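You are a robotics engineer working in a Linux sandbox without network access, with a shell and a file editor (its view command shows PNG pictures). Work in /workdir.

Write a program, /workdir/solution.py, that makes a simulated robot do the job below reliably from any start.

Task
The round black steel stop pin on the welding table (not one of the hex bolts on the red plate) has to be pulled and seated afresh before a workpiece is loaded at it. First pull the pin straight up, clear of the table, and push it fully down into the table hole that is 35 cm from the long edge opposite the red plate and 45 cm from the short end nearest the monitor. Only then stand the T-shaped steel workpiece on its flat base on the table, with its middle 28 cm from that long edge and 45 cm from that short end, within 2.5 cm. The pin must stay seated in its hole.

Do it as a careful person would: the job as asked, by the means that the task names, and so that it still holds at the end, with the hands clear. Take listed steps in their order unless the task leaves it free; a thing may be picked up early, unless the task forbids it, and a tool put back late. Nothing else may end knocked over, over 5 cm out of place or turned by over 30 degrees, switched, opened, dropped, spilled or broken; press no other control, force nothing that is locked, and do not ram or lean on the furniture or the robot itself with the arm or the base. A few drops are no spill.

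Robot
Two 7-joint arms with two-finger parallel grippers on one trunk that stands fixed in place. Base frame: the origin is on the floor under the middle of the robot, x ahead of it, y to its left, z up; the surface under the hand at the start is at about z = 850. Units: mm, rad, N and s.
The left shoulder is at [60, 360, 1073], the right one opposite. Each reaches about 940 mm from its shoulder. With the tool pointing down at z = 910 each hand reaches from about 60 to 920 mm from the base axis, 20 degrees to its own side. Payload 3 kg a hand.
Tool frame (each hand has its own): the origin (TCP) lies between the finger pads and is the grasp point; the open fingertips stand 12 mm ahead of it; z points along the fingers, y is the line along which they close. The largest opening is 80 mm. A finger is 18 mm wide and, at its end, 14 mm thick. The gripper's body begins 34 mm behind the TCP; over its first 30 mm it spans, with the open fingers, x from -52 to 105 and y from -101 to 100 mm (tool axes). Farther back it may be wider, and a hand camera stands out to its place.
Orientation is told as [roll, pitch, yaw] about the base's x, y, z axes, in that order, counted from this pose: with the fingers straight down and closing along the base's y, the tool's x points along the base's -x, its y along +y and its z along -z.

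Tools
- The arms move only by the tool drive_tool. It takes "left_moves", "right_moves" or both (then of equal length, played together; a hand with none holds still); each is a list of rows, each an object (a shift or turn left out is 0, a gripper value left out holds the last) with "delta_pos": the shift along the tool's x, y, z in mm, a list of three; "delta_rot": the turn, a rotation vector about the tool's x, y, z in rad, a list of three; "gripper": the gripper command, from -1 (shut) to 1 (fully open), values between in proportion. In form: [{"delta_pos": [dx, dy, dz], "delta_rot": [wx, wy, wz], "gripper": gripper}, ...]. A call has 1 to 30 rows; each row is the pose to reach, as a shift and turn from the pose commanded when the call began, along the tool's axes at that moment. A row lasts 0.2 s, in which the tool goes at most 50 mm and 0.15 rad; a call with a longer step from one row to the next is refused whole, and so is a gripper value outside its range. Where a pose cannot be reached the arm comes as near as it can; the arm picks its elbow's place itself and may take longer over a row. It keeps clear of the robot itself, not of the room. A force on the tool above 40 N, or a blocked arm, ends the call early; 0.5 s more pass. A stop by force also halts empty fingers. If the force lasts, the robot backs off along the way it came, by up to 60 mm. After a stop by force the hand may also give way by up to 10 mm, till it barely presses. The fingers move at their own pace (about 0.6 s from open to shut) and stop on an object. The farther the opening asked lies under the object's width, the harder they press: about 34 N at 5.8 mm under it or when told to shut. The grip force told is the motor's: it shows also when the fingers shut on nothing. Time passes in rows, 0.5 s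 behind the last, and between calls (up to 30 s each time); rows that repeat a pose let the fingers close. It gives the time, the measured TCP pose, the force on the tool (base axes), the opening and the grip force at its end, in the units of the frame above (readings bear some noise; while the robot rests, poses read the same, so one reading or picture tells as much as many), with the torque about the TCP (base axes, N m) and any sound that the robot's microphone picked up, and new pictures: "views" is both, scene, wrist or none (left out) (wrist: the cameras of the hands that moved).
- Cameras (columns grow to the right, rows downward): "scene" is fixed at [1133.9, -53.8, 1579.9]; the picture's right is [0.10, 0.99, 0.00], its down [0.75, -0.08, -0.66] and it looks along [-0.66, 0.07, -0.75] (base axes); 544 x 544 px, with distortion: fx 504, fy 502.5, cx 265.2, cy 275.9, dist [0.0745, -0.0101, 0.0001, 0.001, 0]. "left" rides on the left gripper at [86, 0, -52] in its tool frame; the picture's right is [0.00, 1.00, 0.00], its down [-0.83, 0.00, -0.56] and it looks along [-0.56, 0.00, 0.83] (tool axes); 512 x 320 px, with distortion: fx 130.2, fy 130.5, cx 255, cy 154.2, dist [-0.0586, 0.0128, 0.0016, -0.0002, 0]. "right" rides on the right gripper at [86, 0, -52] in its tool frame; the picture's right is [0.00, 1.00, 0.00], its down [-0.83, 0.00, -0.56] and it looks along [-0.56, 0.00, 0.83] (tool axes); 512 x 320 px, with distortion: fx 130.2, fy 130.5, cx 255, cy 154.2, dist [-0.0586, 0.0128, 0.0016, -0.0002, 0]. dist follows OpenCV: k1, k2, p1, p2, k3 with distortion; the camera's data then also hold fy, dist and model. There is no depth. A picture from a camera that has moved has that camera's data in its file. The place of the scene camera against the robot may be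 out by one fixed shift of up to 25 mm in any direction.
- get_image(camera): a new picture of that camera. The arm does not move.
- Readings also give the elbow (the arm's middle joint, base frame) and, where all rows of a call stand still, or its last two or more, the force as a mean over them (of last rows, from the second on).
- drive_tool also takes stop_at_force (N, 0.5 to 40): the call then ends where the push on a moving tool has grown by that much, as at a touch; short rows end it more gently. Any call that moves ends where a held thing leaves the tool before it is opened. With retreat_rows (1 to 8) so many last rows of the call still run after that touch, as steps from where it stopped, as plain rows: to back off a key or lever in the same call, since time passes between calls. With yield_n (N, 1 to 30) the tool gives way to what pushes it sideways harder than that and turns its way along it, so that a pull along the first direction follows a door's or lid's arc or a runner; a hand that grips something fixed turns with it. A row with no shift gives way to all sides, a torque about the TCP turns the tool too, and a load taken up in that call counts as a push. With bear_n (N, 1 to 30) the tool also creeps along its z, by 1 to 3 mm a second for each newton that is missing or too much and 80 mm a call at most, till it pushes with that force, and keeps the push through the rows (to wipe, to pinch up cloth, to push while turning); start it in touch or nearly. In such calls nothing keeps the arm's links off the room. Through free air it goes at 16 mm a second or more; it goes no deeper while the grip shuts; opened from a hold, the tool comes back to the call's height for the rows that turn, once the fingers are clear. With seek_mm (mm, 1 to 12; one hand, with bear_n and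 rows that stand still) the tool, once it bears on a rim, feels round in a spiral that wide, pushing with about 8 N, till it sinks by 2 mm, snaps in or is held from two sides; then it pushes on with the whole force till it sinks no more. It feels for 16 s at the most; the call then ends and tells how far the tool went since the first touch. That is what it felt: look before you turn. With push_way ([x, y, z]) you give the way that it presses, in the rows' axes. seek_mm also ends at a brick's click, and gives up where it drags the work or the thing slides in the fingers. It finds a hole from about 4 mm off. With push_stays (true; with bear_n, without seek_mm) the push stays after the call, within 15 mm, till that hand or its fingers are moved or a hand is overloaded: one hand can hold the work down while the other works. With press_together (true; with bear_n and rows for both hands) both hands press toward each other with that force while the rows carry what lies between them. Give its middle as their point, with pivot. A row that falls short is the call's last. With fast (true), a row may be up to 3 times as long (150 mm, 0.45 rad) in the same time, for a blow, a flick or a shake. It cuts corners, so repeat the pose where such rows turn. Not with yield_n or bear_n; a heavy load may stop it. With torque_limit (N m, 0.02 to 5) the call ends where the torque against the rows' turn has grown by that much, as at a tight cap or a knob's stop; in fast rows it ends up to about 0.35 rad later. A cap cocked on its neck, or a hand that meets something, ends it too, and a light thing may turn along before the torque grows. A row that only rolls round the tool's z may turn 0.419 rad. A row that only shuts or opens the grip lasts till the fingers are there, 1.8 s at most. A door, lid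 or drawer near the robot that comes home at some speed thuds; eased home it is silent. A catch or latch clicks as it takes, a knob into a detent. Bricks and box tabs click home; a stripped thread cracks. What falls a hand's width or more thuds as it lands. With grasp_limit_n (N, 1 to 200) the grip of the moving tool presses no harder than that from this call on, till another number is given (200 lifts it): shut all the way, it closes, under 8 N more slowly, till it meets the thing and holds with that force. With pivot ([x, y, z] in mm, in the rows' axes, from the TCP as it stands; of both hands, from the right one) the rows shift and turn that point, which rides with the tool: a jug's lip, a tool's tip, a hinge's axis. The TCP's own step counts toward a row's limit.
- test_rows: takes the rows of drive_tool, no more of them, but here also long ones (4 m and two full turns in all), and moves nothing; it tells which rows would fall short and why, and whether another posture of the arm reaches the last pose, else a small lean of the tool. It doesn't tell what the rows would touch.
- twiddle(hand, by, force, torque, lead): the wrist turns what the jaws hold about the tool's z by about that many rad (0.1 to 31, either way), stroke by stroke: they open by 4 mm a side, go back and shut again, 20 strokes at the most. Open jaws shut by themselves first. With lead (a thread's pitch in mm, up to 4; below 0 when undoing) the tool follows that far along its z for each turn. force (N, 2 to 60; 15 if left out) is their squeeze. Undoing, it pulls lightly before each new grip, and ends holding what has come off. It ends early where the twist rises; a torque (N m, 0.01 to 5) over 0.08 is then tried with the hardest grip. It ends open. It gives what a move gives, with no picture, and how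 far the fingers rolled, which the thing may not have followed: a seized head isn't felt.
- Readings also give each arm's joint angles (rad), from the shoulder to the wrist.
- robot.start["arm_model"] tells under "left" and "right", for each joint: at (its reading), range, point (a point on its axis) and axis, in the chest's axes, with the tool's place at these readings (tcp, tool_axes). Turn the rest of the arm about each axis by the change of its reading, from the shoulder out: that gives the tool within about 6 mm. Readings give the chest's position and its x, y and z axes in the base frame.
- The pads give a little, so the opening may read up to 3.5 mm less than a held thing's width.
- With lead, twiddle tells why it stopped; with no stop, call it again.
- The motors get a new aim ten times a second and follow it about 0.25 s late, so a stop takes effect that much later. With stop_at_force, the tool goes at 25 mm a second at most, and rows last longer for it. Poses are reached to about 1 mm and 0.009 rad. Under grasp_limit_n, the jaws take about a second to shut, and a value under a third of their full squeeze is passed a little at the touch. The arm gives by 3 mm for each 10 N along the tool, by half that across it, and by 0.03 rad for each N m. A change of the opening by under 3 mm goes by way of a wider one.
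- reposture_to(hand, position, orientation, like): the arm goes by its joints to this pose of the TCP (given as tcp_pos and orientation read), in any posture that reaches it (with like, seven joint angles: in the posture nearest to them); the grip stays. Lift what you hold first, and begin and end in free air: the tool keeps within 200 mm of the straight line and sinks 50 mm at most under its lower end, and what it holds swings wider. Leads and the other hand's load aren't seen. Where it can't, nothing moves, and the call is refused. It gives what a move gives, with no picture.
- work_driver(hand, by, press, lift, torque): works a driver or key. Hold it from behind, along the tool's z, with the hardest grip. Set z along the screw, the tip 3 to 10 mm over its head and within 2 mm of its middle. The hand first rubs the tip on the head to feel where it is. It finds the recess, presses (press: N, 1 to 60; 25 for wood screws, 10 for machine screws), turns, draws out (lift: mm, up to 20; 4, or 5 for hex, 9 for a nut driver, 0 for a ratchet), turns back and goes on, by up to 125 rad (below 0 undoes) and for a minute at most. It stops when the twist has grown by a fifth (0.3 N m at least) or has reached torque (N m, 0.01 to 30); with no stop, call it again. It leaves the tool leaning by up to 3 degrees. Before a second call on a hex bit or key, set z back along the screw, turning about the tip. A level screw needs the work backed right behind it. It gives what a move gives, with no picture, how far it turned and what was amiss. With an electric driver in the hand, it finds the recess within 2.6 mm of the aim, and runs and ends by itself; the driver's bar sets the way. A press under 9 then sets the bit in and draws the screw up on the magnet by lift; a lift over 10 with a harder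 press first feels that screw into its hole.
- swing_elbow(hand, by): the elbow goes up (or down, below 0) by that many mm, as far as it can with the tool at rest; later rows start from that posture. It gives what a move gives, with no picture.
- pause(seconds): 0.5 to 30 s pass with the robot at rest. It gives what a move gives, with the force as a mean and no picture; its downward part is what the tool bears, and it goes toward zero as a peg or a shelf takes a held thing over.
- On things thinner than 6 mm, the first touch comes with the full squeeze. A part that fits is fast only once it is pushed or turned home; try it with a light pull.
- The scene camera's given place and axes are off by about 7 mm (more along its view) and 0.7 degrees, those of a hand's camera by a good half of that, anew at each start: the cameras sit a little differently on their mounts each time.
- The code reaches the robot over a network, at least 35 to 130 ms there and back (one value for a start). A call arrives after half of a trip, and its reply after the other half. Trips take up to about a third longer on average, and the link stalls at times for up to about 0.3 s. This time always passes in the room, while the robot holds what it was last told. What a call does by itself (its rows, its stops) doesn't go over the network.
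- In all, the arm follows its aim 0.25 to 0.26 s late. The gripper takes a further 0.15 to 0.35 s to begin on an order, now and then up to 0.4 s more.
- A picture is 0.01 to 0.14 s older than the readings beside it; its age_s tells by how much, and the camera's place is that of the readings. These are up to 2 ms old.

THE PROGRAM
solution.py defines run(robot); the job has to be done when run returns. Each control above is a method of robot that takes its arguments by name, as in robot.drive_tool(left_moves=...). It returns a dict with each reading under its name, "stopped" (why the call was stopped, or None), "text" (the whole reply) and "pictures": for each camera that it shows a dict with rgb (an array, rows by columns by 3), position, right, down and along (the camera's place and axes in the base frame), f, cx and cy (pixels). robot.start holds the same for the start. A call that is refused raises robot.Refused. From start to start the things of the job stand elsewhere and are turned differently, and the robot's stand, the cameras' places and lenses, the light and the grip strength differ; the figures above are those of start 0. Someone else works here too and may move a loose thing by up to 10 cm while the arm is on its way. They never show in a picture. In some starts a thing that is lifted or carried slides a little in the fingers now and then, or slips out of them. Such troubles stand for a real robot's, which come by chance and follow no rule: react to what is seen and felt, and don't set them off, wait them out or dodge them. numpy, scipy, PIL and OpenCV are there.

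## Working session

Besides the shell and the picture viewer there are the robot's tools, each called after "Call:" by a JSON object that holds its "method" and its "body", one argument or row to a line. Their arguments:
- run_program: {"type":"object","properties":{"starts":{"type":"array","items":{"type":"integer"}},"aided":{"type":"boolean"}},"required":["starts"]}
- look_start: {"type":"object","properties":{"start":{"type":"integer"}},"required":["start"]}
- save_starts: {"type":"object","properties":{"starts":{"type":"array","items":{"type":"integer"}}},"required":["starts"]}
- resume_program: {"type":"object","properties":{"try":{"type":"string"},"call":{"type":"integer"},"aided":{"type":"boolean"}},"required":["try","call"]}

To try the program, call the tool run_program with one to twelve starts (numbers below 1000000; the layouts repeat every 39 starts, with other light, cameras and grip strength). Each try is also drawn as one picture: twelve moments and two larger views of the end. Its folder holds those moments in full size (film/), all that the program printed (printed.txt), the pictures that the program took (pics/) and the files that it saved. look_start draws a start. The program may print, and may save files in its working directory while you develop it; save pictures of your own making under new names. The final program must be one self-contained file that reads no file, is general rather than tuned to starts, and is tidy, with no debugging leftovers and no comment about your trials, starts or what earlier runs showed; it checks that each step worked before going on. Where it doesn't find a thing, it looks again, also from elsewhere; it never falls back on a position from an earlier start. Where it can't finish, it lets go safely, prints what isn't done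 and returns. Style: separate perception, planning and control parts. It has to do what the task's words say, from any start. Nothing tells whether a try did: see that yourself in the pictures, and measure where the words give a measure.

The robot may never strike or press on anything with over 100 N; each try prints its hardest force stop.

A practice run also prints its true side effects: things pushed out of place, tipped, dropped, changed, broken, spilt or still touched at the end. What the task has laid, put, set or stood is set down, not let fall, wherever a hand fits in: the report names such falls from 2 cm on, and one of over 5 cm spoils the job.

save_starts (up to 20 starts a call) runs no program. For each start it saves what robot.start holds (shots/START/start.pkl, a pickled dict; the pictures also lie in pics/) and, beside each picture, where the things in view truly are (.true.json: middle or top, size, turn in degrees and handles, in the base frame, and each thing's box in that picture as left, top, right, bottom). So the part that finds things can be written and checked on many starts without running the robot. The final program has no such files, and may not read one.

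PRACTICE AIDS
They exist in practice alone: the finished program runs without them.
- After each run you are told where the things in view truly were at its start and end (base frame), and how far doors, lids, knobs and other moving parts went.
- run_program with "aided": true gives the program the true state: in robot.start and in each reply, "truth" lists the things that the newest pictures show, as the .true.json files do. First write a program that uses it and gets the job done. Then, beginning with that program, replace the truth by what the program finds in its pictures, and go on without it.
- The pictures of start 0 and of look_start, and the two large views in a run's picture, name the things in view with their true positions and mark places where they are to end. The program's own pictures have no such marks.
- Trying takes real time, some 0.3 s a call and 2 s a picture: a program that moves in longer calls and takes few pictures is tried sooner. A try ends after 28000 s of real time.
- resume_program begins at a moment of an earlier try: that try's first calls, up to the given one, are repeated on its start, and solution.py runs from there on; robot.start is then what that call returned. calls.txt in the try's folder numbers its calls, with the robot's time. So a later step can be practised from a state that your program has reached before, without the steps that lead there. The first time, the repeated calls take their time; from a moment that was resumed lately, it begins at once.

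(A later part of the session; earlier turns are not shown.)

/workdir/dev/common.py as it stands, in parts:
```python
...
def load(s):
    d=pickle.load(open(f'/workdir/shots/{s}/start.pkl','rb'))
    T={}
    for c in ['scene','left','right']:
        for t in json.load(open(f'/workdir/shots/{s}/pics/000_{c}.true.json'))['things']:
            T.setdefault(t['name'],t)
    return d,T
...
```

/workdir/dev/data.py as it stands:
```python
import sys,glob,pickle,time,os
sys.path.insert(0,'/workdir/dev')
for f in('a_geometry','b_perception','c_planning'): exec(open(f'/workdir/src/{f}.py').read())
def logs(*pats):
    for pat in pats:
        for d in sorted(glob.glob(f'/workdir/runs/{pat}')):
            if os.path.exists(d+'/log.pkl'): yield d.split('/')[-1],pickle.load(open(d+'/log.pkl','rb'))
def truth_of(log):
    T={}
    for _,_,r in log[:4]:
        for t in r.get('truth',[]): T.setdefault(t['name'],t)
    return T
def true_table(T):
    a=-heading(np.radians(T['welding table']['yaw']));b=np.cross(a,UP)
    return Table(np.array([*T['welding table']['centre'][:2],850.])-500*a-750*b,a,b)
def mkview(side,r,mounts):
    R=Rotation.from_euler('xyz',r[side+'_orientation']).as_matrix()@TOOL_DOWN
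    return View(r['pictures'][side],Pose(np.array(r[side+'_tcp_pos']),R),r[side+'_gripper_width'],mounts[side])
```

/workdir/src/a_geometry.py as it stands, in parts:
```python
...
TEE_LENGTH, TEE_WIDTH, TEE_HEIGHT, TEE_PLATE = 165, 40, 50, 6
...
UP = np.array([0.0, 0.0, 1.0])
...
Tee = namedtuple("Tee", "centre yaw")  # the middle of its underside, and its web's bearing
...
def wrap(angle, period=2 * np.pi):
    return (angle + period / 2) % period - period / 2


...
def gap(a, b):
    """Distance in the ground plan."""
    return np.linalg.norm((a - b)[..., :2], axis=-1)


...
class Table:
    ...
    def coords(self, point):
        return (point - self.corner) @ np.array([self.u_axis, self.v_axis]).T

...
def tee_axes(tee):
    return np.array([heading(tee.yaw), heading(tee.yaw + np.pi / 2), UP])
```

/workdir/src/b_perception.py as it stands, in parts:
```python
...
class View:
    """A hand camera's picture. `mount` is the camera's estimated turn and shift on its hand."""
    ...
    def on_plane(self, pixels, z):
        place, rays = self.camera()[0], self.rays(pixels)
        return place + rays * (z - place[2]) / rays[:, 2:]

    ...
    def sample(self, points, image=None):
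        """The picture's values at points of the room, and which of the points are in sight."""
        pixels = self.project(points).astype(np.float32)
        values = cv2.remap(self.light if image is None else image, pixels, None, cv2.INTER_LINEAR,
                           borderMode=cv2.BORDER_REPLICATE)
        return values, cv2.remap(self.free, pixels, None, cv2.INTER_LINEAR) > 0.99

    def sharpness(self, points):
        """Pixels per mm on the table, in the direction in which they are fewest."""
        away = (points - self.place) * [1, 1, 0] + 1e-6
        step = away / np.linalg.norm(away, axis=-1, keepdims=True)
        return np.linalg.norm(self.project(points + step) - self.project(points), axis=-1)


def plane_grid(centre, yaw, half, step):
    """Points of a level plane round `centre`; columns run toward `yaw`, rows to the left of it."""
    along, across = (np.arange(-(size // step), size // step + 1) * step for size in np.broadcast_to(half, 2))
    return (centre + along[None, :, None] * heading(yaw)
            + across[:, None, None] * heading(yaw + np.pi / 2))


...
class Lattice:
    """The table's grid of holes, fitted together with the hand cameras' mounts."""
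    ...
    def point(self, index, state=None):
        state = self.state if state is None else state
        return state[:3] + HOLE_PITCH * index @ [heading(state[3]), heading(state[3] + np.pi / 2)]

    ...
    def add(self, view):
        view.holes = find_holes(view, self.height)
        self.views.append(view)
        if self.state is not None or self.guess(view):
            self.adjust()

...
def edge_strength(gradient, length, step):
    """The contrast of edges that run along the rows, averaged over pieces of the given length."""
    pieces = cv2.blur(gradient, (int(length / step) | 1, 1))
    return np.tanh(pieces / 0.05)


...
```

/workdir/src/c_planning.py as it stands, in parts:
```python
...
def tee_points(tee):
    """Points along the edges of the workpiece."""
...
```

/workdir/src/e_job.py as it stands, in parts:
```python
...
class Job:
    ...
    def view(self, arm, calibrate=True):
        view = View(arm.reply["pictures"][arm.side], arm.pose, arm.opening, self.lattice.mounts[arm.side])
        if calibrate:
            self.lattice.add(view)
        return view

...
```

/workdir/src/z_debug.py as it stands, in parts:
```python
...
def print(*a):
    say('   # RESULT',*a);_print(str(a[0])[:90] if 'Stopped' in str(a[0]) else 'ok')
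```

```bash
cd /workdir && ls runs/017_start81 runs/017_start81/pics | head -60; sed -n 55,63p runs/017_start81/calls.txt | cut -c1-400; grep -n "find_tee\|plan_tee\|hover\|look_at" runs/017_start81/dbg.txt | cut -c1-220; cat dev/sheet.py
```

```text
runs/017_start81:
calls.txt
dbg.txt
film
film.png
log.pkl
pics
printed.txt
solution.py

runs/017_start81/pics:
000_left.json
000_left.png
000_right.json
000_right.png
000_scene.json
000_scene.png
002_left.json
002_left.png
004_left.json
004_left.png
005_left.json
005_left.png
007_left.json
007_left.png
008_left.json
008_left.png
010_left.json
010_left.png
011_left.json
011_left.png
023_left.json
023_left.png
027_left.json
027_left.png
055_left.json
055_left.png
056_left.json
056_left.png
060_left.json
060_left.png
065_left.json
065_left.png
067_left.json
067_left.png
070_left.json
070_left.png
071_left.json
071_left.png
073_left.json
073_left.png
074_left.json
074_left.png
078_left.json
078_left.png
083_left.json
083_left.png
55 153.2 s drive_tool
56 154.8 s drive_tool
57 158.6 s drive_tool
58 159.8 s drive_tool
59 161.9 s drive_tool
60 164.4 s drive_tool
61 165.8 s drive_tool
62 170.0 s drive_tool
6:4 l look_at:936/look/travel 13.5 [727.3, 151.5, 1070.2] [-0.002, 0.0, -1.164] F [0.4, 0.0, -0.3] w 80.0 0.1 | pin[750, 300, 855],180.0,0 tee[919, 48, 875],180.0,0 | 
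8:5 l look_at:936/look/travel 17.9 [674.1, 233.2, 1010.9] [0.0, 0.0, 0.71] F [0.0, -0.1, 0.3] w 80.0 0.0 | pin[750, 300, 855],180.0,0 tee[919, 48, 875],180.0,0 | 
10:   # find_tee 0.50 [576.9 195.3 851.2] 174.0
11:   # find_tee 0.65 [918.2  46.4 851.2] 90.5
12:6 l look_at:936/look/travel 29.2 [774.5, 99.5, 1020.7] [-0.002, -0.002, -0.351] F [0.4, -0.1, -0.0] w 80.0 0.0 | pin[750, 300, 855],180.0,0 tee[919, 48, 875],180.0,0 | 
13:   # find_tee 0.69 [918.2  47.9 851.2] 90.5
49:40 l look_at:935/rise/travel 103.0 [749.8, 98.7, 979.5] [-0.002, 0.0, -0.368] F [1.2, -0.2, 0.7] w 0.0 26.8 | pin[750, 100, 855],180.0,0 tee[919, 48, 875],180.0,0 | 
50:41 l look_at:936/look/travel 104.6 [775.2, 100.6, 1022.7] [-0.002, -0.005, -0.344] F [-0.1, -0.1, 0.4] w 79.8 0.1 | pin[750, 100, 855],180.0,0 tee[919, 48, 875],180.0,0 | 
51:   # find_tee 0.68 [918.2  47.9 851.2] 90.0
52:   # plan_tee left roll 36 off 0 open 60 firm False
53:42 l hover_over_tee:1081/look/travel 110.7 [872.6, 56.0, 938.9] [0.63, -0.11, -1.655] F [0.2, -0.2, 0.0] w 59.6 0.0 | pin[750, 100, 855],180.0,0 tee[919, 48, 875],180.0,0 | 
54:   # find_tee 0.75 [918.2  46.9 851.2] 90.5
61:49 l look_at:936/look/travel 126.9 [773.1, 98.1, 1020.8] [0.0, -0.005, -0.358] F [-0.6, -0.3, 0.0] w 80.2 0.1 | pin[750, 100, 855],180.0,0 tee[935, 48, 875],180.0,0 | 
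62:   # find_tee 0.64 [935.1  48.2 851.1] 90.0
63:   # plan_tee left roll 36 off 50 open 60 firm False
64:50 l hover_over_tee:1081/look/travel 132.7 [890.7, 106.4, 939.4] [0.633, -0.115, -1.66] F [0.3, -0.2, 0.1] w 60.1 0.0 | pin[750, 100, 855],180.0,0 tee[948, 135, 875],180.0,0 | 
65:   # find_tee 0.59 [947.6  95.7 851.1] 90.0
66:51 l look_at:935/rise/travel 134.6 [889.9, 106.1, 981.7] [0.632, -0.115, -1.66] F [0.3, 0.5, 0.0] w 60.1 0.1 | pin[750, 100, 855],180.0,0 tee[948, 135, 875],180.0,0 | 
67:52 l look_at:936/look/travel 138.6 [783.0, 103.2, 1021.4] [0.0, -0.005, -0.35] F [-0.1, 0.2, -0.0] w 79.9 0.1 | pin[750, 100, 855],180.0,0 tee[948, 135, 875],180.0,0 | 
68:   # find_tee 0.51 [946.6 132.2 851.1] 90.5
69:53 l look_at:936/look/travel 142.8 [794.7, 140.5, 1021.3] [-0.002, -0.005, 0.541] F [0.1, 0.1, 0.1] w 79.9 0.0 | pin[750, 100, 855],180.0,0 tee[948, 135, 875],180.0,0 | 
70:   # find_tee 0.61 [946.6 133.2 851.1] 89.5
71:54 l look_at:936/look/travel 148.2 [810.2, 199.6, 1020.8] [0.0, -0.004, -1.056] F [0.2, 0.2, -0.1] w 79.9 0.0 | pin[750, 100, 855],180.0,0 tee[948, 135, 875],180.0,0 | 
72:   # find_tee 0.68 [948.1 134.7 851.1] 90.5
73:   # plan_tee left roll 36 off 10 open 60 firm False
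74:55 l hover_over_tee:1081/look/travel 153.2 [903.4, 151.6, 939.8] [0.63, -0.115, -1.647] F [0.2, -0.0, -0.1] w 60.1 0.1 | pin[750, 100, 855],180.0,0 tee[948, 135, 875],180.0,0 | 
75:   # find_tee 0.77 [947.1 134.7 851.1] 90.0
82:62 l look_at:936/look/travel 170.0 [800.6, 179.0, 1021.7] [-0.005, -0.002, -0.238] F [-0.2, 0.0, -0.1] w 80.0 0.0 | pin[750, 100, 855],180.0,0 tee[969, 135, 875],-179.0,0 | 
83:   # find_tee 0.68 [967.6 135.4 851. ] 91.0
84:   # plan_tee None
import sys,cv2,numpy as np,glob
d=sys.argv[1];names=sys.argv[2].split(',');cols=int(sys.argv[3]) if len(sys.argv)>3 else 3;sc=float(sys.argv[4]) if len(sys.argv)>4 else 1.2
ims=[]
for n in names:
    for f in sorted(glob.glob(f'{d}/pics/{n}*.png')):
        im=cv2.imread(f);im=(255*(im/255.)**0.7).astype(np.uint8)
        if im.shape[0]!=320: im=cv2.copyMakeBorder(cv2.resize(im,(320,320),interpolation=cv2.INTER_AREA),0,0,96,96,0)
        im=cv2.resize(im,None,fx=sc,fy=sc,interpolation=cv2.INTER_CUBIC)
        cv2.putText(im,f.split('/')[-1],(5,im.shape[0]-10),0,.6,(0,200,0),2);ims.append(im)
while len(ims)%cols: ims.append(ims[0]*0)
cv2.imwrite('/workdir/pics/s.png',np.vstack([np.hstack(ims[i:i+cols]) for i in range(0,len(ims),cols)]))
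```

View /workdir/runs/017_start81/film.png

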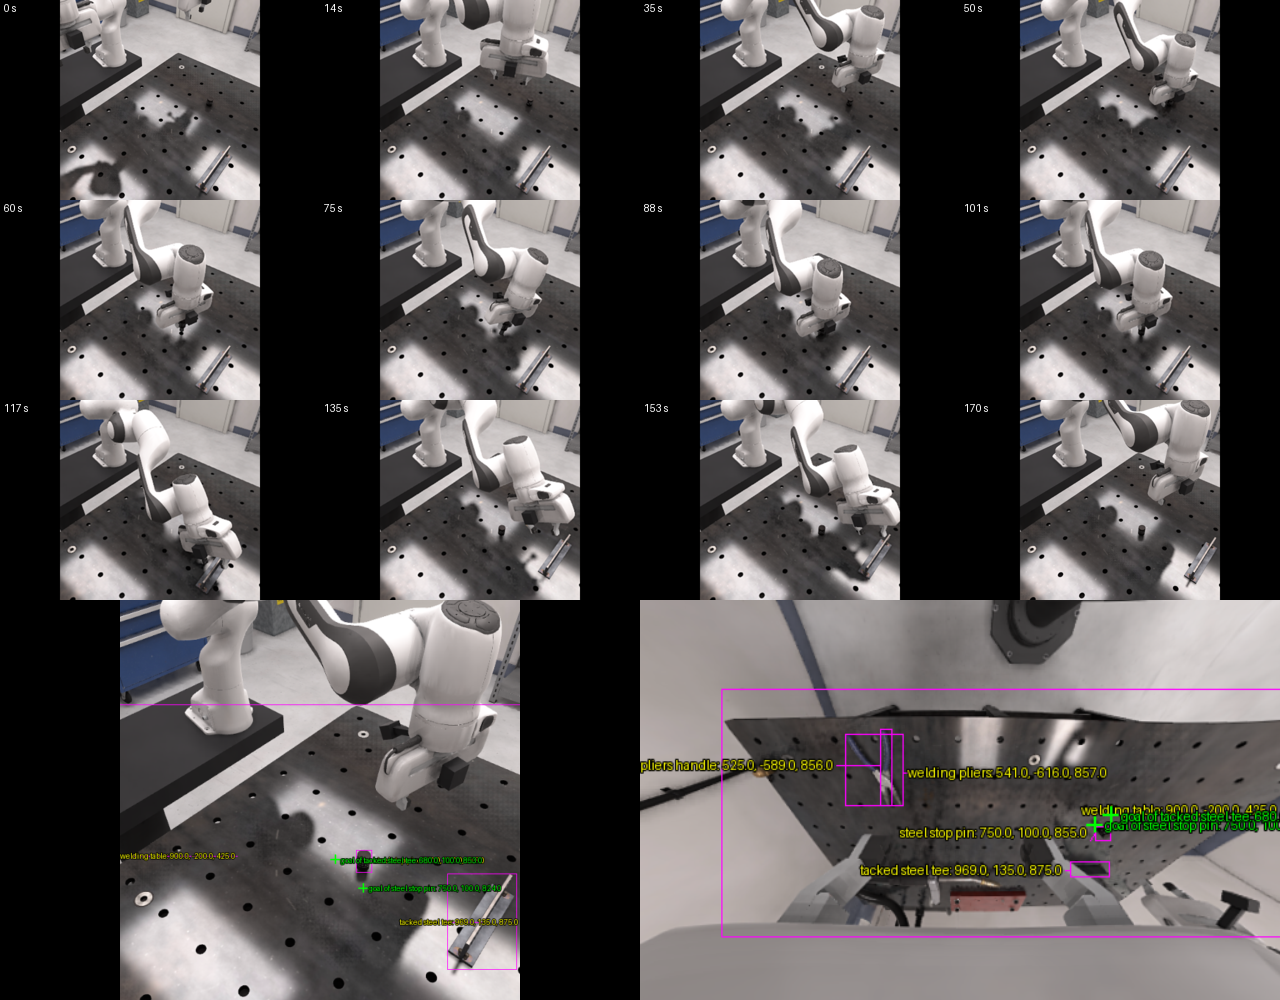

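```bash
cd /workdir && sed -n 55,60p runs/017_start81/dbg.txt | cut -c1-220; for s in 017_start91 017_start94 013_start42 013_start48 013_start52 013_start68 012_start16; do echo $s; grep -h "plan_tee\|move_tee/grip \|release/grip" runs/$s/dbg.txt | cut -c1-200; done; python dev/sheet.py runs/017_start81 060,078 2 1.3
```

```text
43 l move_tee:1104/settle/travel 112.2 [872.6, 56.0, 938.9] [0.63, -0.11, -1.653] F [0.0, -0.3, -0.1] w 59.6 0.1 | pin[750, 100, 855],180.0,0 tee[919, 48, 875],180.0,0 | 
44 l place_tee:1124/move_tee/feel 116.0 [907.4, 47.3, 891.0] [0.63, -0.11, -1.655] F [0.2, 0.8, -0.3] w 59.6 0.1 | pin[750, 100, 855],180.0,0 tee[919, 48, 875],180.0,0 | 
45 l move_tee:1108/look/travel 117.2 [907.5, 47.6, 891.1] [0.63, -0.11, -1.653] F [0.1, -0.2, -0.1] w 59.6 0.1 | pin[750, 100, 855],180.0,0 tee[919, 48, 875],180.0,0 | 
46 l place_tee:1124/move_tee/grip 119.2 [906.6, 48.2, 898.3] [0.626, -0.112, -1.651] F [-2.3, 0.5, 6.6] w 14.1 34.7 | pin[750, 100, 855],180.0,0 tee[912, 48, 877],180.0,5 | 
47 l move_tee:1117/release/grip 121.5 [907.3, 48.8, 898.4] [0.623, -0.114, -1.649] F [0.6, 0.2, 2.0] w 36.1 0.8 | pin[750, 100, 855],180.0,0 tee[930, 48, 880],-180.0,19 | 
48 l release:871/rise/travel 122.9 [907.4, 48.1, 980.1] [0.628, -0.108, -1.649] F [0.0, 0.7, -0.7] w 35.6 0.1 | pin[750, 100, 855],180.0,0 tee[935, 48, 875],180.0,0 | 
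017_start91
52 l reseat_pin:1060/release/grip 167.2 [750.6, 49.3, 868.6] [0.005, 0.0, -0.415] F [-0.1, -0.0, -0.0] w 43.9 0.1 | pin[750, 50, 855],-180.0,0 tee[936, -131, 875],180.0,0 | 
   # plan_tee right roll 33 off -10 open 60 firm False
65 r place_tee:1124/move_tee/grip 202.8 [927.6, -140.9, 895.2] [-0.57, -0.002, 1.578] F [-1.2, -0.5, 4.3] w 14.8 21.2 | pin[750, 50, 855],-180.0,0 tee[931, -131, 876],-180.0,3 | 
66 r move_tee:1117/release/grip 204.8 [927.5, -140.9, 895.3] [-0.572, 0.0, 1.58] F [-1.0, 0.1, 1.3] w 35.8 0.1 | pin[750, 50, 855],-180.0,0 tee[937, -131, 875],-180.0,0 | 
   # plan_tee right roll 33 off -10 open 60 firm False
73 r place_tee:1124/move_tee/grip 224.9 [928.2, -140.2, 895.4] [-0.571, 0.0, 1.569] F [-0.7, -0.6, 4.0] w 14.5 21.2 | pin[750, 50, 855],-180.0,0 tee[932, -131, 876],180.0,3 | 
74 r move_tee:1117/release/grip 227.4 [926.8, -140.2, 897.7] [-0.562, 0.006, 1.571] F [-0.7, 0.1, 1.0] w 35.6 0.1 | pin[750, 50, 855],-180.0,0 tee[938, -131, 875],180.0,0 | 
   # plan_tee right roll 33 off 0 open 60 firm False
82 r place_tee:1124/move_tee/grip 248.1 [929.6, -131.8, 894.7] [-0.584, -0.117, 1.653] F [-3.3, -0.4, 5.6] w 6.0 21.2 | pin[750, 50, 855],-180.0,0 tee[938, -130, 882],-180.0,33 | 
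86 r move_tee:1117/release/grip 260.0 [814.8, -180.0, 891.8] [-0.002, -0.141, 1.566] F [-0.5, 0.2, -0.8] w 35.9 0.0 | pin[750, 50, 855],-180.0,0 tee[815, -178, 875],180.0,0 | 
   # plan_tee right roll 0 off 0 open 44 firm True
93 r place_tee:1124/move_tee/grip 280.3 [815.6, -176.5, 880.1] [0.0, 0.002, 1.567] F [-0.4, 0.3, 0.0] w 6.1 20.8 | pin[750, 50, 855],-180.0,0 tee[816, -179, 875],180.0,0 | 
97 r move_tee:1117/release/grip 295.4 [682.3, 50.5, 879.6] [-0.002, 0.002, 1.567] F [-0.2, 0.1, -0.6] w 35.9 0.0 | pin[750, 50, 855],-180.0,0 tee[683, 48, 875],180.0,0 | 
017_start94
39 l reseat_pin:1060/release/grip 102.0 [800.6, 49.2, 870.8] [0.01, -0.05, -0.398] F [0.1, 0.2, 0.2] w 43.9 0.0 | pin[800, 50, 855],-180.0,0 tee[929, -88, 875],180.0,0 | 
   # plan_tee right roll 33 off -10 open 60 firm False
   # plan_tee right roll 33 off -10 open 60 firm False
54 r place_tee:1124/move_tee/grip 141.4 [895.8, -36.1, 899.5] [-0.579, -0.122, 1.571] F [-1.8, -0.2, 8.4] w 5.7 36.9 | pin[800, 50, 855],-180.0,0 tee[908, -24, 882],176.0,33 | 
58 r move_tee:1117/release/grip 154.2 [782.4, -137.8, 895.9] [0.0, -0.145, 1.573] F [-0.1, -0.1, -0.7] w 35.9 0.2 | pin[800, 50, 855],-180.0,0 tee[782, -125, 875],-180.0,0 | 
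   # plan_tee right roll 0 off 0 open 44 firm True
65 r place_tee:1124/move_tee/grip 173.8 [782.6, -126.1, 881.5] [0.0, -0.002, 1.578] F [-0.1, 0.1, 0.1] w 6.2 37.2 | pin[800, 50, 855],-180.0,0 tee[783, -125, 875],-180.0,0 | 
69 r move_tee:1117/release/grip 186.1 [729.1, 48.6, 881.9] [-0.002, -0.003, 1.571] F [-0.2, 0.2, -1.0] w 35.9 0.1 | pin[800, 50, 855],-180.0,0 tee[729, 50, 875],-180.0,0 | 
013_start42
42 l run:552/release/grip 73.1 [749.4, 99.8, 871.0] [0.007, 0.009, -0.366] F [-0.3, 0.1, 0.5] w 43.7 0.1 | pin[750, 100, 855],179.0,0 tee[919, 48, 875],180.0,0 | 
62 l bring:589/release/grip 109.4 [743.1, -78.1, 897.9] [0.002, -0.143, -1.569] F [-0.2, 0.3, -0.6] w 35.7 0.0 | pin[750, 100, 855],179.0,0 tee[743, -77, 875],-180.0,0 | 
79 r bring:589/release/grip 141.4 [679.6, 101.5, 882.1] [-0.002, 0.002, 1.571] F [-0.1, -0.1, -1.0] w 36.2 0.1 | pin[750, 100, 855],179.0,0 tee[680, 99, 875],180.0,0 | 
013_start48
28 l run:552/release/grip 57.6 [751.0, 99.8, 870.1] [0.002, -0.005, -0.363] F [0.1, 0.1, 0.0] w 43.8 0.1 | pin[750, 100, 855],180.0,0 tee[898, -32, 875],-180.0,0 | 
51 r bring:589/release/grip 104.5 [679.6, 90.3, 884.6] [0.0, -0.143, 1.569] F [-0.2, -0.1, -0.9] w 36.1 0.0 | pin[750, 100, 855],180.0,0 tee[680, 101, 875],180.0,0 | 
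013_start52
40 l run:552/release/grip 74.4 [751.7, 48.9, 869.7] [0.007, 0.001, -0.417] F [-0.3, -0.0, 0.3] w 43.8 0.1 | pin[750, 50, 855],-180.0,0 tee[936, -131, 875],180.0,0 | 
61 r bring:589/release/grip 116.0 [811.4, -156.5, 897.0] [-0.005, -0.004, 1.571] F [0.1, 0.0, -0.8] w 35.7 0.1 | pin[750, 50, 855],-179.0,0 tee[811, -156, 875],180.0,0 | 
77 r bring:589/release/grip 145.0 [680.7, 50.6, 882.0] [0.0, 0.0, 1.567] F [-0.1, -0.1, -1.0] w 36.1 0.1 | pin[750, 50, 855],-179.0,0 tee[681, 51, 875],180.0,0 | 
013_start68
42 r run:552/release/grip 72.5 [707.3, -211.9, 870.8] [0.003, -0.003, 0.222] F [-0.3, 0.0, -0.1] w 44.4 0.1 | pin[707, -212, 855],-135.0,0 tee[939, -83, 875],-135.0,0 | 
63 r bring:589/release/grip 110.0 [783.5, -104.0, 894.2] [0.003, -0.283, -0.787] F [-0.2, 0.1, -0.5] w 36.0 0.1 | pin[707, -212, 855],-135.0,0 tee[799, -118, 875],-135.0,0 | 
79 r bring:589/release/grip 139.0 [657.3, -260.3, 884.3] [0.003, -0.007, -0.79] F [-0.0, 0.1, -0.8] w 35.9 0.1 | pin[707, -212, 855],-135.0,0 tee[657, -260, 875],-135.0,0 | 
012_start16
39 l run:552/release/grip 69.9 [799.8, 49.5, 869.2] [0.011, -0.047, -0.396] F [-0.1, 0.2, 0.1] w 43.8 0.0 | pin[800, 50, 855],180.0,0 tee[929, -88, 875],180.0,0 | 
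66 r bring:589/release/grip 124.9 [729.9, 51.3, 881.2] [0.0, -0.002, 1.574] F [-0.2, -0.2, -1.1] w 36.0 0.1 | pin[800, 50, 855],180.0,0 tee[730, 50, 875],-180.0,0 | 
```

```bash
cd /workdir && grep "find_tee\|look_at:936" runs/017_start91/dbg.txt | cut -c1-100 | head -36; ls runs/017_start91/pics | grep png | tr '\n' ' '
```

```text
4 r look_at:936/look/travel 12.7 [681.4, 55.6, 1066.6] [0.0, 0.0, -0.267] F [0.1, 0.0, 0.0] w 80.1 0
6 l look_at:936/look/travel 19.8 [670.1, 188.2, 1010.5] [0.0, 0.003, 0.646] F [0.3, -0.1, 0.0] w 80.
   # find_tee 0.44 [661.   46.5 850. ] 2.0
   # find_tee 0.47 [630.5 233.4 850. ] -0.5
7 l look_at:936/look/travel 30.1 [591.5, 245.3, 1018.5] [0.002, -0.002, -0.22] F [-0.1, -0.2, 0.3] w
   # find_tee 0.46 [574.5 359.9 850. ] -1.0
8 l look_at:936/look/travel 34.8 [545.3, 327.9, 1020.8] [0.0, 0.0, 0.803] F [-0.1, 0.4, 0.1] w 80.1 
   # find_tee 0.49 [487.  327.7 850. ] 176.5
9 l look_at:936/look/travel 40.6 [459.9, 360.8, 1018.6] [0.002, -0.002, -0.88] F [-0.2, 0.1, 0.1] w 
   # find_tee 0.45 [425.3 376.4 850. ] 20.0
10 l look_at:936/look/travel 46.2 [765.4, 72.5, 1018.7] [-0.002, 0.005, -0.387] F [0.5, 0.1, 0.2] w 
   # find_tee 0.53 [747.5 140.8 850. ] 89.5
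11 l look_at:936/look/travel 51.1 [709.6, 123.9, 1021.3] [0.0, -0.003, 0.491] F [-0.4, 0.0, 0.1] w 8
   # find_tee 0.49 [669.3  60.8 850. ] 167.0
12 l look_at:936/look/travel 56.8 [656.9, 100.5, 1018.9] [-0.002, -0.001, -1.256] F [0.3, -0.3, -0.0
   # find_tee 0.48 [597.1 160.4 850. ] 166.0
13 l look_at:936/look/travel 61.0 [564.1, 70.1, 1020.9] [0.001, -0.002, -0.52] F [-0.2, 0.2, 0.2] w 
   # find_tee 0.47 [572.3  77.6 850. ] 172.0
14 l look_at:936/look/travel 65.8 [532.0, 65.7, 1019.6] [0.0, -0.003, 0.293] F [-0.1, -0.2, -0.2] w 
   # find_tee 0.47 [487.3  15.1 850. ] 140.5
15 l look_at:936/look/travel 71.9 [483.7, 57.7, 1019.2] [0.0, 0.004, -1.478] F [-0.0, -0.0, 0.0] w 8
   # find_tee 0.43 [565.3 146.1 850. ] 13.0
16 l look_at:936/look/travel 77.6 [779.8, 302.4, 1017.8] [-0.002, 0.0, -0.081] F [0.4, 0.4, 0.2] w 8
   # find_tee 0.43 [727.7 458.8 850. ] 0.0
17 l look_at:936/look/travel 82.4 [701.8, 424.8, 1022.3] [0.0, -0.005, 0.953] F [-0.2, 0.1, -0.2] w 
   # find_tee 0.51 [680.2 472.3 850. ] -0.5
18 l look_at:936/look/travel 87.9 [648.3, 496.8, 1020.1] [-0.002, 0.003, -0.625] F [-0.3, 0.0, -0.2]
   # find_tee 0.55 [745.1 523.3 850. ] 171.0
20 r look_at:936/look/travel 95.6 [777.2, -208.9, 1014.9] [-0.007, 0.006, 0.208] F [0.6, 0.2, -0.2] 
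   # find_tee 0.61 [ 937.7 -129.2  850. ] 90.5
21 r look_at:936/look/travel 100.2 [812.4, -194.7, 1019.0] [-0.004, 0.0, 1.057] F [0.1, 0.0, -0.1] w
   # find_tee 0.75 [ 936.7 -133.2  850. ] 89.5
60 r look_at:936/look/travel 187.6 [799.1, -166.8, 1022.3] [-0.001, -0.002, 0.251] F [0.4, 0.1, 0.1]
   # find_tee 0.80 [ 937.7 -131.7  850. ] 90.5
   # find_tee 0.80 [ 936.2 -126.7  850. ] 90.0
68 r look_at:936/look/travel 210.1 [799.1, -173.1, 1020.0] [0.0, -0.004, 0.253] F [-0.2, 0.1, -0.3] 
000_left.png 000_right.png 000_scene.png 002_right.png 004_right.png 005_right.png 008_left.png 010_left.png 012_left.png 013_left.png 015_left.png 017_left.png 018_left.png 020_left.png 021_left.png 023_left.png 025_left.png 027_left.png 028_left.png 031_right.png 033_right.png 036_left.png 037_left.png 050_left.png 054_left.png 081_right.png 083_right.png 087_right.png 091_right.png 092_right.png 096_right.png 102_right.png 103_right.png 107_right.png 115_right.png 116_right.png 120_right.png 129_right.png 
```

```bash
cd /workdir && python dev/sheet.py runs/017_start91 010,015,021,028,031,033 3 0.9
```

```text
(no output)
```

View /workdir/pics/s.png

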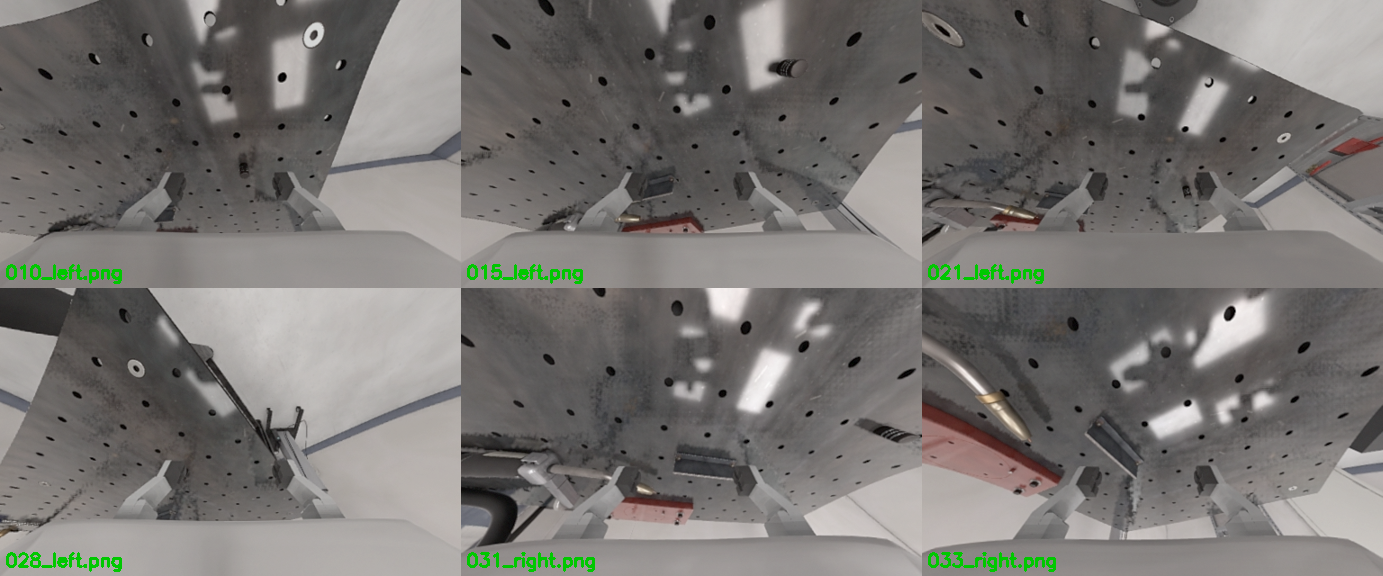

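```bash
cd /workdir && ls shots | tr '\n' ' '; cat > dev/mkset.py <<'EOF'
from data import *
import os
cache='/workdir/dev/views.pkl'
out=pickle.load(open(cache,'rb')) if os.path.exists(cache) else {}
for name,log in logs(*sys.argv[1:]):
    if name in out: continue
    T=truth_of(log)
    if 'welding table' not in T: continue
    tb=true_table(T);mounts={s:np.zeros(6) for s in('left','right')};L=Lattice(mounts);items=[]
    seq=[('left','start',log[0][2]),('right','start',log[0][2])]+log[1:]
    for n,(side,tag,r) in enumerate(seq):
        if side not in r['pictures']: continue
        if n<9 or (n<30 and side not in [x[0] for x in seq[2:n]]): L.add(mkview(side,r,mounts))
        t={x['name']:x for x in r.get('truth',[])}
        r={k:v for k,v in r.items() if k not in('text','arm_model')};r['pictures']={side:r['pictures'][side]}
        items.append((side,tag,r,t.get('tacked steel tee'),t.get('steel stop pin')))
    out[name]=(T,mounts,items);print(name,len(items),end='; ',flush=True)
pickle.dump(out,open(cache,'wb'))
EOF
cd dev && time python mkset.py '013*' '016*' '017*'; ls -la views.pkl; cat ../shots/0/pics/*scene.true.json | head -c 900
```

```text
0 1 10 11 12 13 14 15 16 17 18 19 2 20 21 22 23 24 25 26 27 28 29 3 30 31 32 33 34 35 36 37 38 39 4 5 6 7 8 9 013_start42 24; 013_start44 18; 013_start48 19; 013_start52 24; 013_start54 18; 013_start57 18; 013_start58 18; 013_start60 18; 013_start61 19; 013_start68 24; 013_start72 25; 013_start73 18; 016_start107 22; 016_start79 21; 016_start81 19; 016_start83 17; 016_start85 21; 016_start91 19; 016_start94 17; 016_start97 20; 017_start79 16; 017_start81 22; 017_start83 18; 017_start91 37; 017_start94 19; 017_start97 17; -rw-r--r-- 1 agent agent 260768119 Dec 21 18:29 views.pkl
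{"time_s": 0.0, "things": [{"name": "steel stop pin", "centre": [750.0, 250.0, 855.0], "size": [25.0, 25.0, 62.0], "yaw": 180.0, "tilt": 0, "foot_top_z": [824.0, 886.0], "box": [426, 365, 448, 390]}, {"name": "fifth row seventh column table hole", "top": [750.0, 50.0, 824.0], "size": [16.0, 16.0], "yaw": 180.0}, {"name": "tacked steel tee", "centre": [696.0, -260.0, 875.0], "size": [40.0, 165.0, 50.0], "yaw": 180.0, "tilt": 0, "foot_top_z": [850.0, 900.0], "box": [46, 359, 164, 400]}, {"name": "welding table", "centre": [900.0, -250.0, 425.0], "size": [1000.0, 1500.0, 850.0], "yaw": 180.0, "tilt": 0, "foot_top_z": [0.0, 850.0], "box": [-21, 223, 552, 562]}]}
real	1m52.305s
user	2m1.418s
sys	0m10.344s
```

```bash
cd /workdir/dev && cat > t_tee2.py <<'EOF'
from data import *
D=pickle.load(open('views.pkl','rb'))
def tee_of(t): return Tee(np.array([*t['centre'][:2],850.]),np.radians(t['yaw']+90))
def hand_items():
    for name,(T,mounts,items) in D.items():
        for side,tag,r,t,p in items:
            if t and abs(t['centre'][2]-875)<1 and t['tilt']==0 and r[side+'_gripper_width']>27 and r[side+'_tcp_pos'][2]>925:
                yield name,tag,mkview(side,r,mounts),tee_of(t),true_table(T)
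if __name__=='__main__':
    tiles=[];last=None;k=0
    for name,tag,v,tee,tb in hand_items():
        pts=tee_points(tee)[None];seen=v.sample(pts)[1].mean()
        if seen>0.9 and v.sharpness(tee.centre[None])[0]>0.2 and v.place[2]>1040:
            k=k+1 if name==last else 0;last=name
            if k>1: continue
            g=plane_grid(tee.centre+50*UP,tee.yaw,np.array([110,55]),1.0)
            im=v.sample(g,v.rgb)[0][:,:,::-1];tiles.append((255*(im/255.)**0.7).astype(np.uint8))
    tiles=tiles[:48]
    while len(tiles)%6: tiles.append(tiles[0]*0)
    cv2.imwrite('/workdir/pics/s.png',np.vstack([np.hstack(tiles[i:i+6]) for i in range(0,len(tiles),6)]))
    tiles=[]
    import json
    for n in range(39):
        t=[x for x in json.load(open(glob.glob(f'../shots/{n}/pics/*scene.true.json')[0]))['things'] if 'tee' in x['name']]
        im=cv2.imread(glob.glob(f'../shots/{n}/pics/*scene.png')[0])
        if not t: tiles.append(cv2.resize(im,(150,150)));continue
        b=t[0]['box'];c=cv2.getRectSubPix(im,(150,150),((b[0]+b[2])/2,(b[1]+b[3])/2));tiles.append((255*(c/255.)**0.7).astype(np.uint8))
    tiles.append(tiles[0]*0)
    cv2.imwrite('/workdir/pics/s2.png',np.vstack([np.hstack(tiles[i:i+8]) for i in range(0,40,8)]))
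EOF
python t_tee2.py && echo done
```

```text
done
```

View /workdir/pics/s.png

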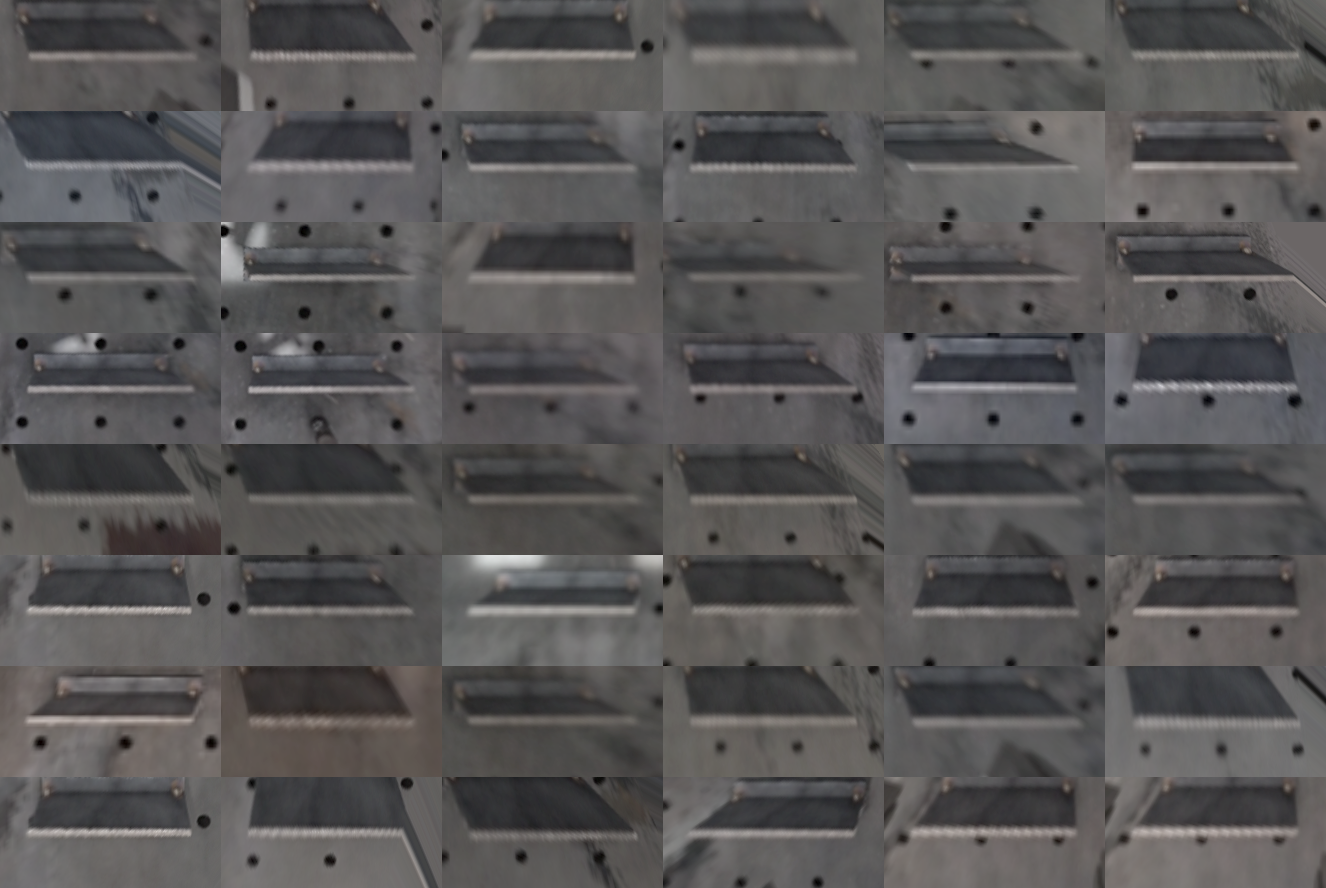

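View /workdir/pics/s2.png

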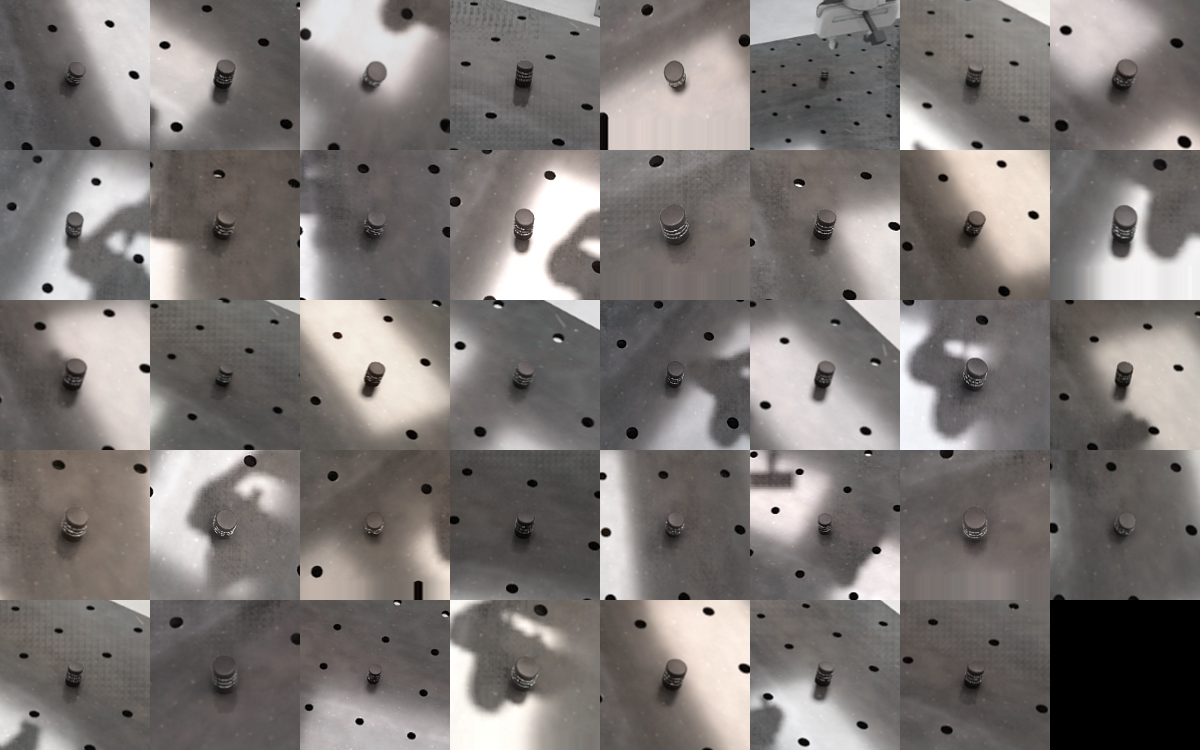

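```bash
cd /workdir/dev && sed -i "s/if 'tee' in x\['name'\]/if 'tacked' in x['name']/" t_tee2.py && python t_tee2.py && echo done
```

```text
done
```

View /workdir/pics/s2.png

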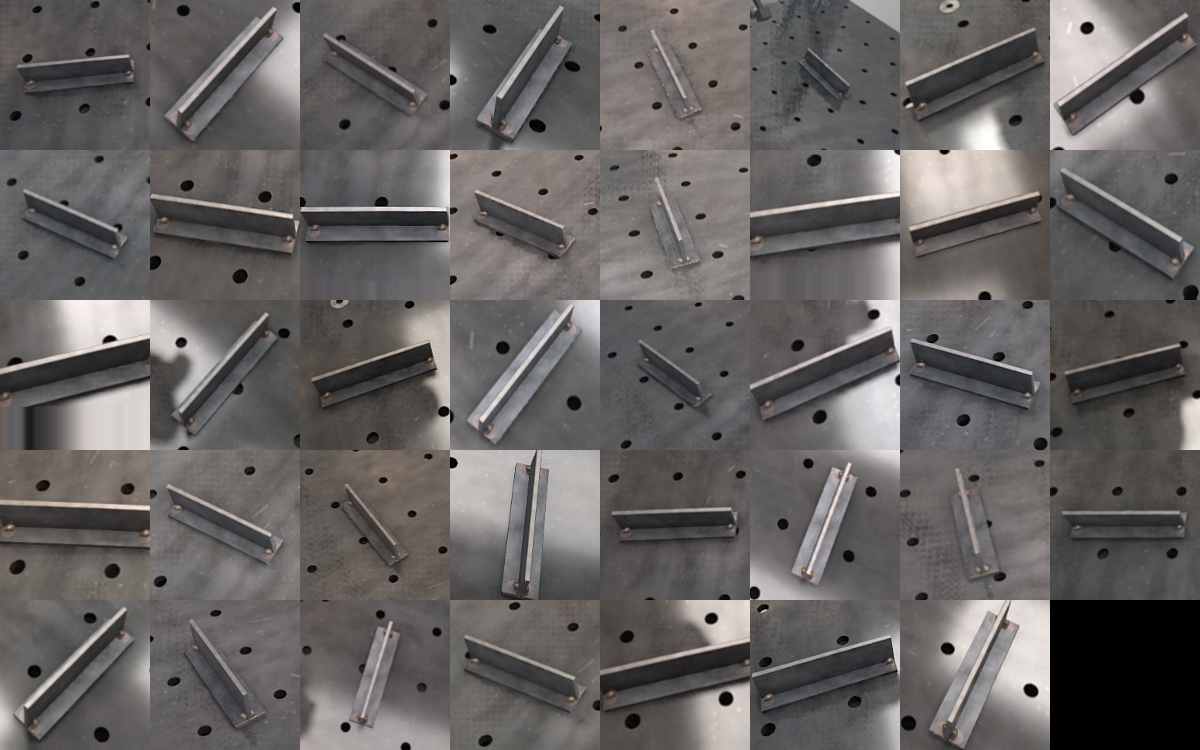

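```bash
cd /workdir/dev && cat > t_tee3.py <<'EOF'
from t_tee2 import *
import json
def rect(view,centre,half,step):
    out=[]
    for h in (TEE_HEIGHT,TEE_PLATE):
        light,seen=view.sample(plane_grid(centre+h*UP,0,half,step))
        seen=cv2.erode(seen.astype(np.uint8),np.ones((3,3),np.uint8))
        out.append(np.dstack([seen*p for p in np.gradient(cv2.GaussianBlur(light,None,1.0/step),step)]).astype(np.float32))
    return out
def parts(maps,yaw,half,step):
    n=maps[0].shape[0];c=(n-1)/2;M=cv2.getRotationMatrix2D((c,c),np.degrees(yaw),1)
    cs,sn=np.cos(yaw),np.sin(yaw);G=[]
    for m in maps:
        m=cv2.warpAffine(m,M,(n,n));G.append((cs*m[...,0]-sn*m[...,1],sn*m[...,0]+cs*m[...,1]))
    size=int(half//step)*2+1
    sh=lambda im,a,b:cv2.getRectSubPix(im.astype(np.float32),(size,size),(c+a/step,c+b/step))
    (top,te),(base,be)=G
    top,base=edge_strength(top,32,step),abs(edge_strength(base,32,step))
    te,be=edge_strength(te.T,4,step).T,abs(edge_strength(be.T,30,step).T)
    A=(-64,-32,0,32,64)
    a=np.array([sh(top,x,-3) for x in A]);b=np.array([-sh(top,x,3) for x in A])
    lo=np.maximum(np.minimum(a,b),-0.3).mean(0);hi=np.maximum(a,b).mean(0)
    sides=np.mean([sh(base,x,-20)+sh(base,x,20) for x in A],0)
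    ends=sh(be,-82.5,0)+sh(be,82.5,0);tips=sh(te,-82.5,0)-sh(te,82.5,0)
    geo=np.sqrt(np.maximum(a,0)*np.maximum(b,0)).mean(0)
    return np.array([lo,hi,sides,ends,tips,geo])
W=np.array([[1,1,.6,.25,.15,0],[1.7,.3,.6,.25,.15,0],[2,0,.6,.25,.15,0],[0,0,.6,.25,.15,2],[0,0,.3,.25,.15,2.6],[0,0,.3,.15,.3,2.5]])/4
def evaluate(v,tee,tb,near,half,step=2.0):
    maps=rect(v,near,half*1.42+90,step);false=np.zeros(len(W));true=np.zeros(len(W));err=np.zeros((len(W),3))
    for yaw in np.radians(np.arange(0,180,2.5)):
        S=np.tensordot(W,parts(maps,yaw,half,step),1);g=plane_grid(near,yaw,half,step);uv=tb.coords(g)
        ok=(uv[...,0]>40)&(uv[...,0]<700)&(uv[...,1]>60)&(uv[...,1]<1100)&(gap(g,near)<half)
        loc=(g-tee.centre)@tee_axes(tee).T
        close=(abs(loc[...,0])<140)&(abs(loc[...,1])<60)
        false=np.maximum(false,(S*(ok&~close)).max((1,2)))
        if abs(wrap(yaw-tee.yaw,np.pi))<0.1:
            for k in range(len(W)):
                s=S[k]*close;i=np.unravel_index(s.argmax(),s.shape)
                if s[i]>true[k]: true[k]=s[i];err[k]=[*loc[i][:2],np.degrees(wrap(yaw-tee.yaw,np.pi))]
    return true,false,err
if __name__=='__main__':
    np.set_printoptions(precision=2,suppress=True,linewidth=200);res=[];t0=time.time()
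    if sys.argv[1]=='hand':
        for name,tag,v,tee,tb in hand_items():
            if v.place[2]>1150: continue
            seen=v.sample(tee_points(tee)[None])[1].mean();sharp=v.sharpness(tee.centre[None])[0]
            near=v.on_plane([[255,130]],850)[0]
            if gap(near,v.place)>400: continue
            t,f,e=evaluate(v,tee,tb,near,200)
            res.append((name,tag,seen,sharp,gap(near,tee.centre),t,f,e))
    else:
        for n in range(39):
            S=pickle.load(open(f'../shots/{n}/start.pkl','rb'));T={x['name']:x for x in json.load(open(glob.glob(f'../shots/{n}/pics/*scene.true.json')[0]))['things']}
            View.beside_hand=lambda s,*a:np.ones(s.light.shape,np.float32)
            v=View(S['pictures']['scene'],None,None,np.zeros(6));tb=true_table(T);tee=tee_of(T['tacked steel tee'])
            t,f,e=evaluate(v,tee,tb,tb.point(350,450),400);res.append((n,'',1,v.sharpness(tee.centre[None])[0],0,t,f,e))
    pickle.dump(res,open(f'res_{sys.argv[1]}.pkl','wb'))
    good=[r for r in res if r[2]>0.9 and r[3]>0.25 and r[4]<190];print(len(res),len(good),time.time()-t0)
    print('true pct',*np.percentile([r[5] for r in good],(0,3,10,50),axis=0),sep='\n');print('false',*np.percentile([r[6] for r in res],(90,97,100),axis=0),sep='\n')
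    print('err',np.percentile(abs(np.array([r[7] for r in good])),95,axis=0).T,np.max(abs(np.array([r[7] for r in good])),axis=0).T,sep='\n')
EOF
python t_tee3.py scene > o1.txt 2>&1 & timeout 570 python t_tee3.py hand; wait; cat o1.txt
```

```text
Still running in the background as job /tmp/bash_jobs.1000/1a16262911d1 (pid 3799).
```

```bash
cat /tmp/bash_jobs.1000/1a16262911d1/stdout /tmp/bash_jobs.1000/1a16262911d1/stderr | head -40; nproc; uptime
```

```text
39 38 689.0490407943726
true pct
[0.69 0.59 0.55 0.65 0.65 0.61]
[0.72 0.65 0.6  0.7  0.67 0.65]
[0.75 0.7  0.69 0.72 0.76 0.73]
[0.84 0.82 0.82 0.84 0.86 0.86]
false
[0.48 0.4  0.37 0.45 0.46 0.46]
[0.49 0.41 0.4  0.45 0.48 0.48]
[0.63 0.62 0.62 0.63 0.76 0.74]
err
[[34.05 34.05 34.05 34.05 34.05 35.45]
 [20.15 20.15 20.15 20.15 20.15 20.15]
 [ 0.    0.    0.    0.    0.    0.  ]]
[[41.  41.  41.  41.  41.  41. ]
 [23.  23.  23.  23.  23.  23. ]
 [ 0.   2.5  2.5  2.5  2.5  2.5]]
2
 18:42:27 up  2:23,  0 users,  load average: 2.21, 3.75, 2.68
```

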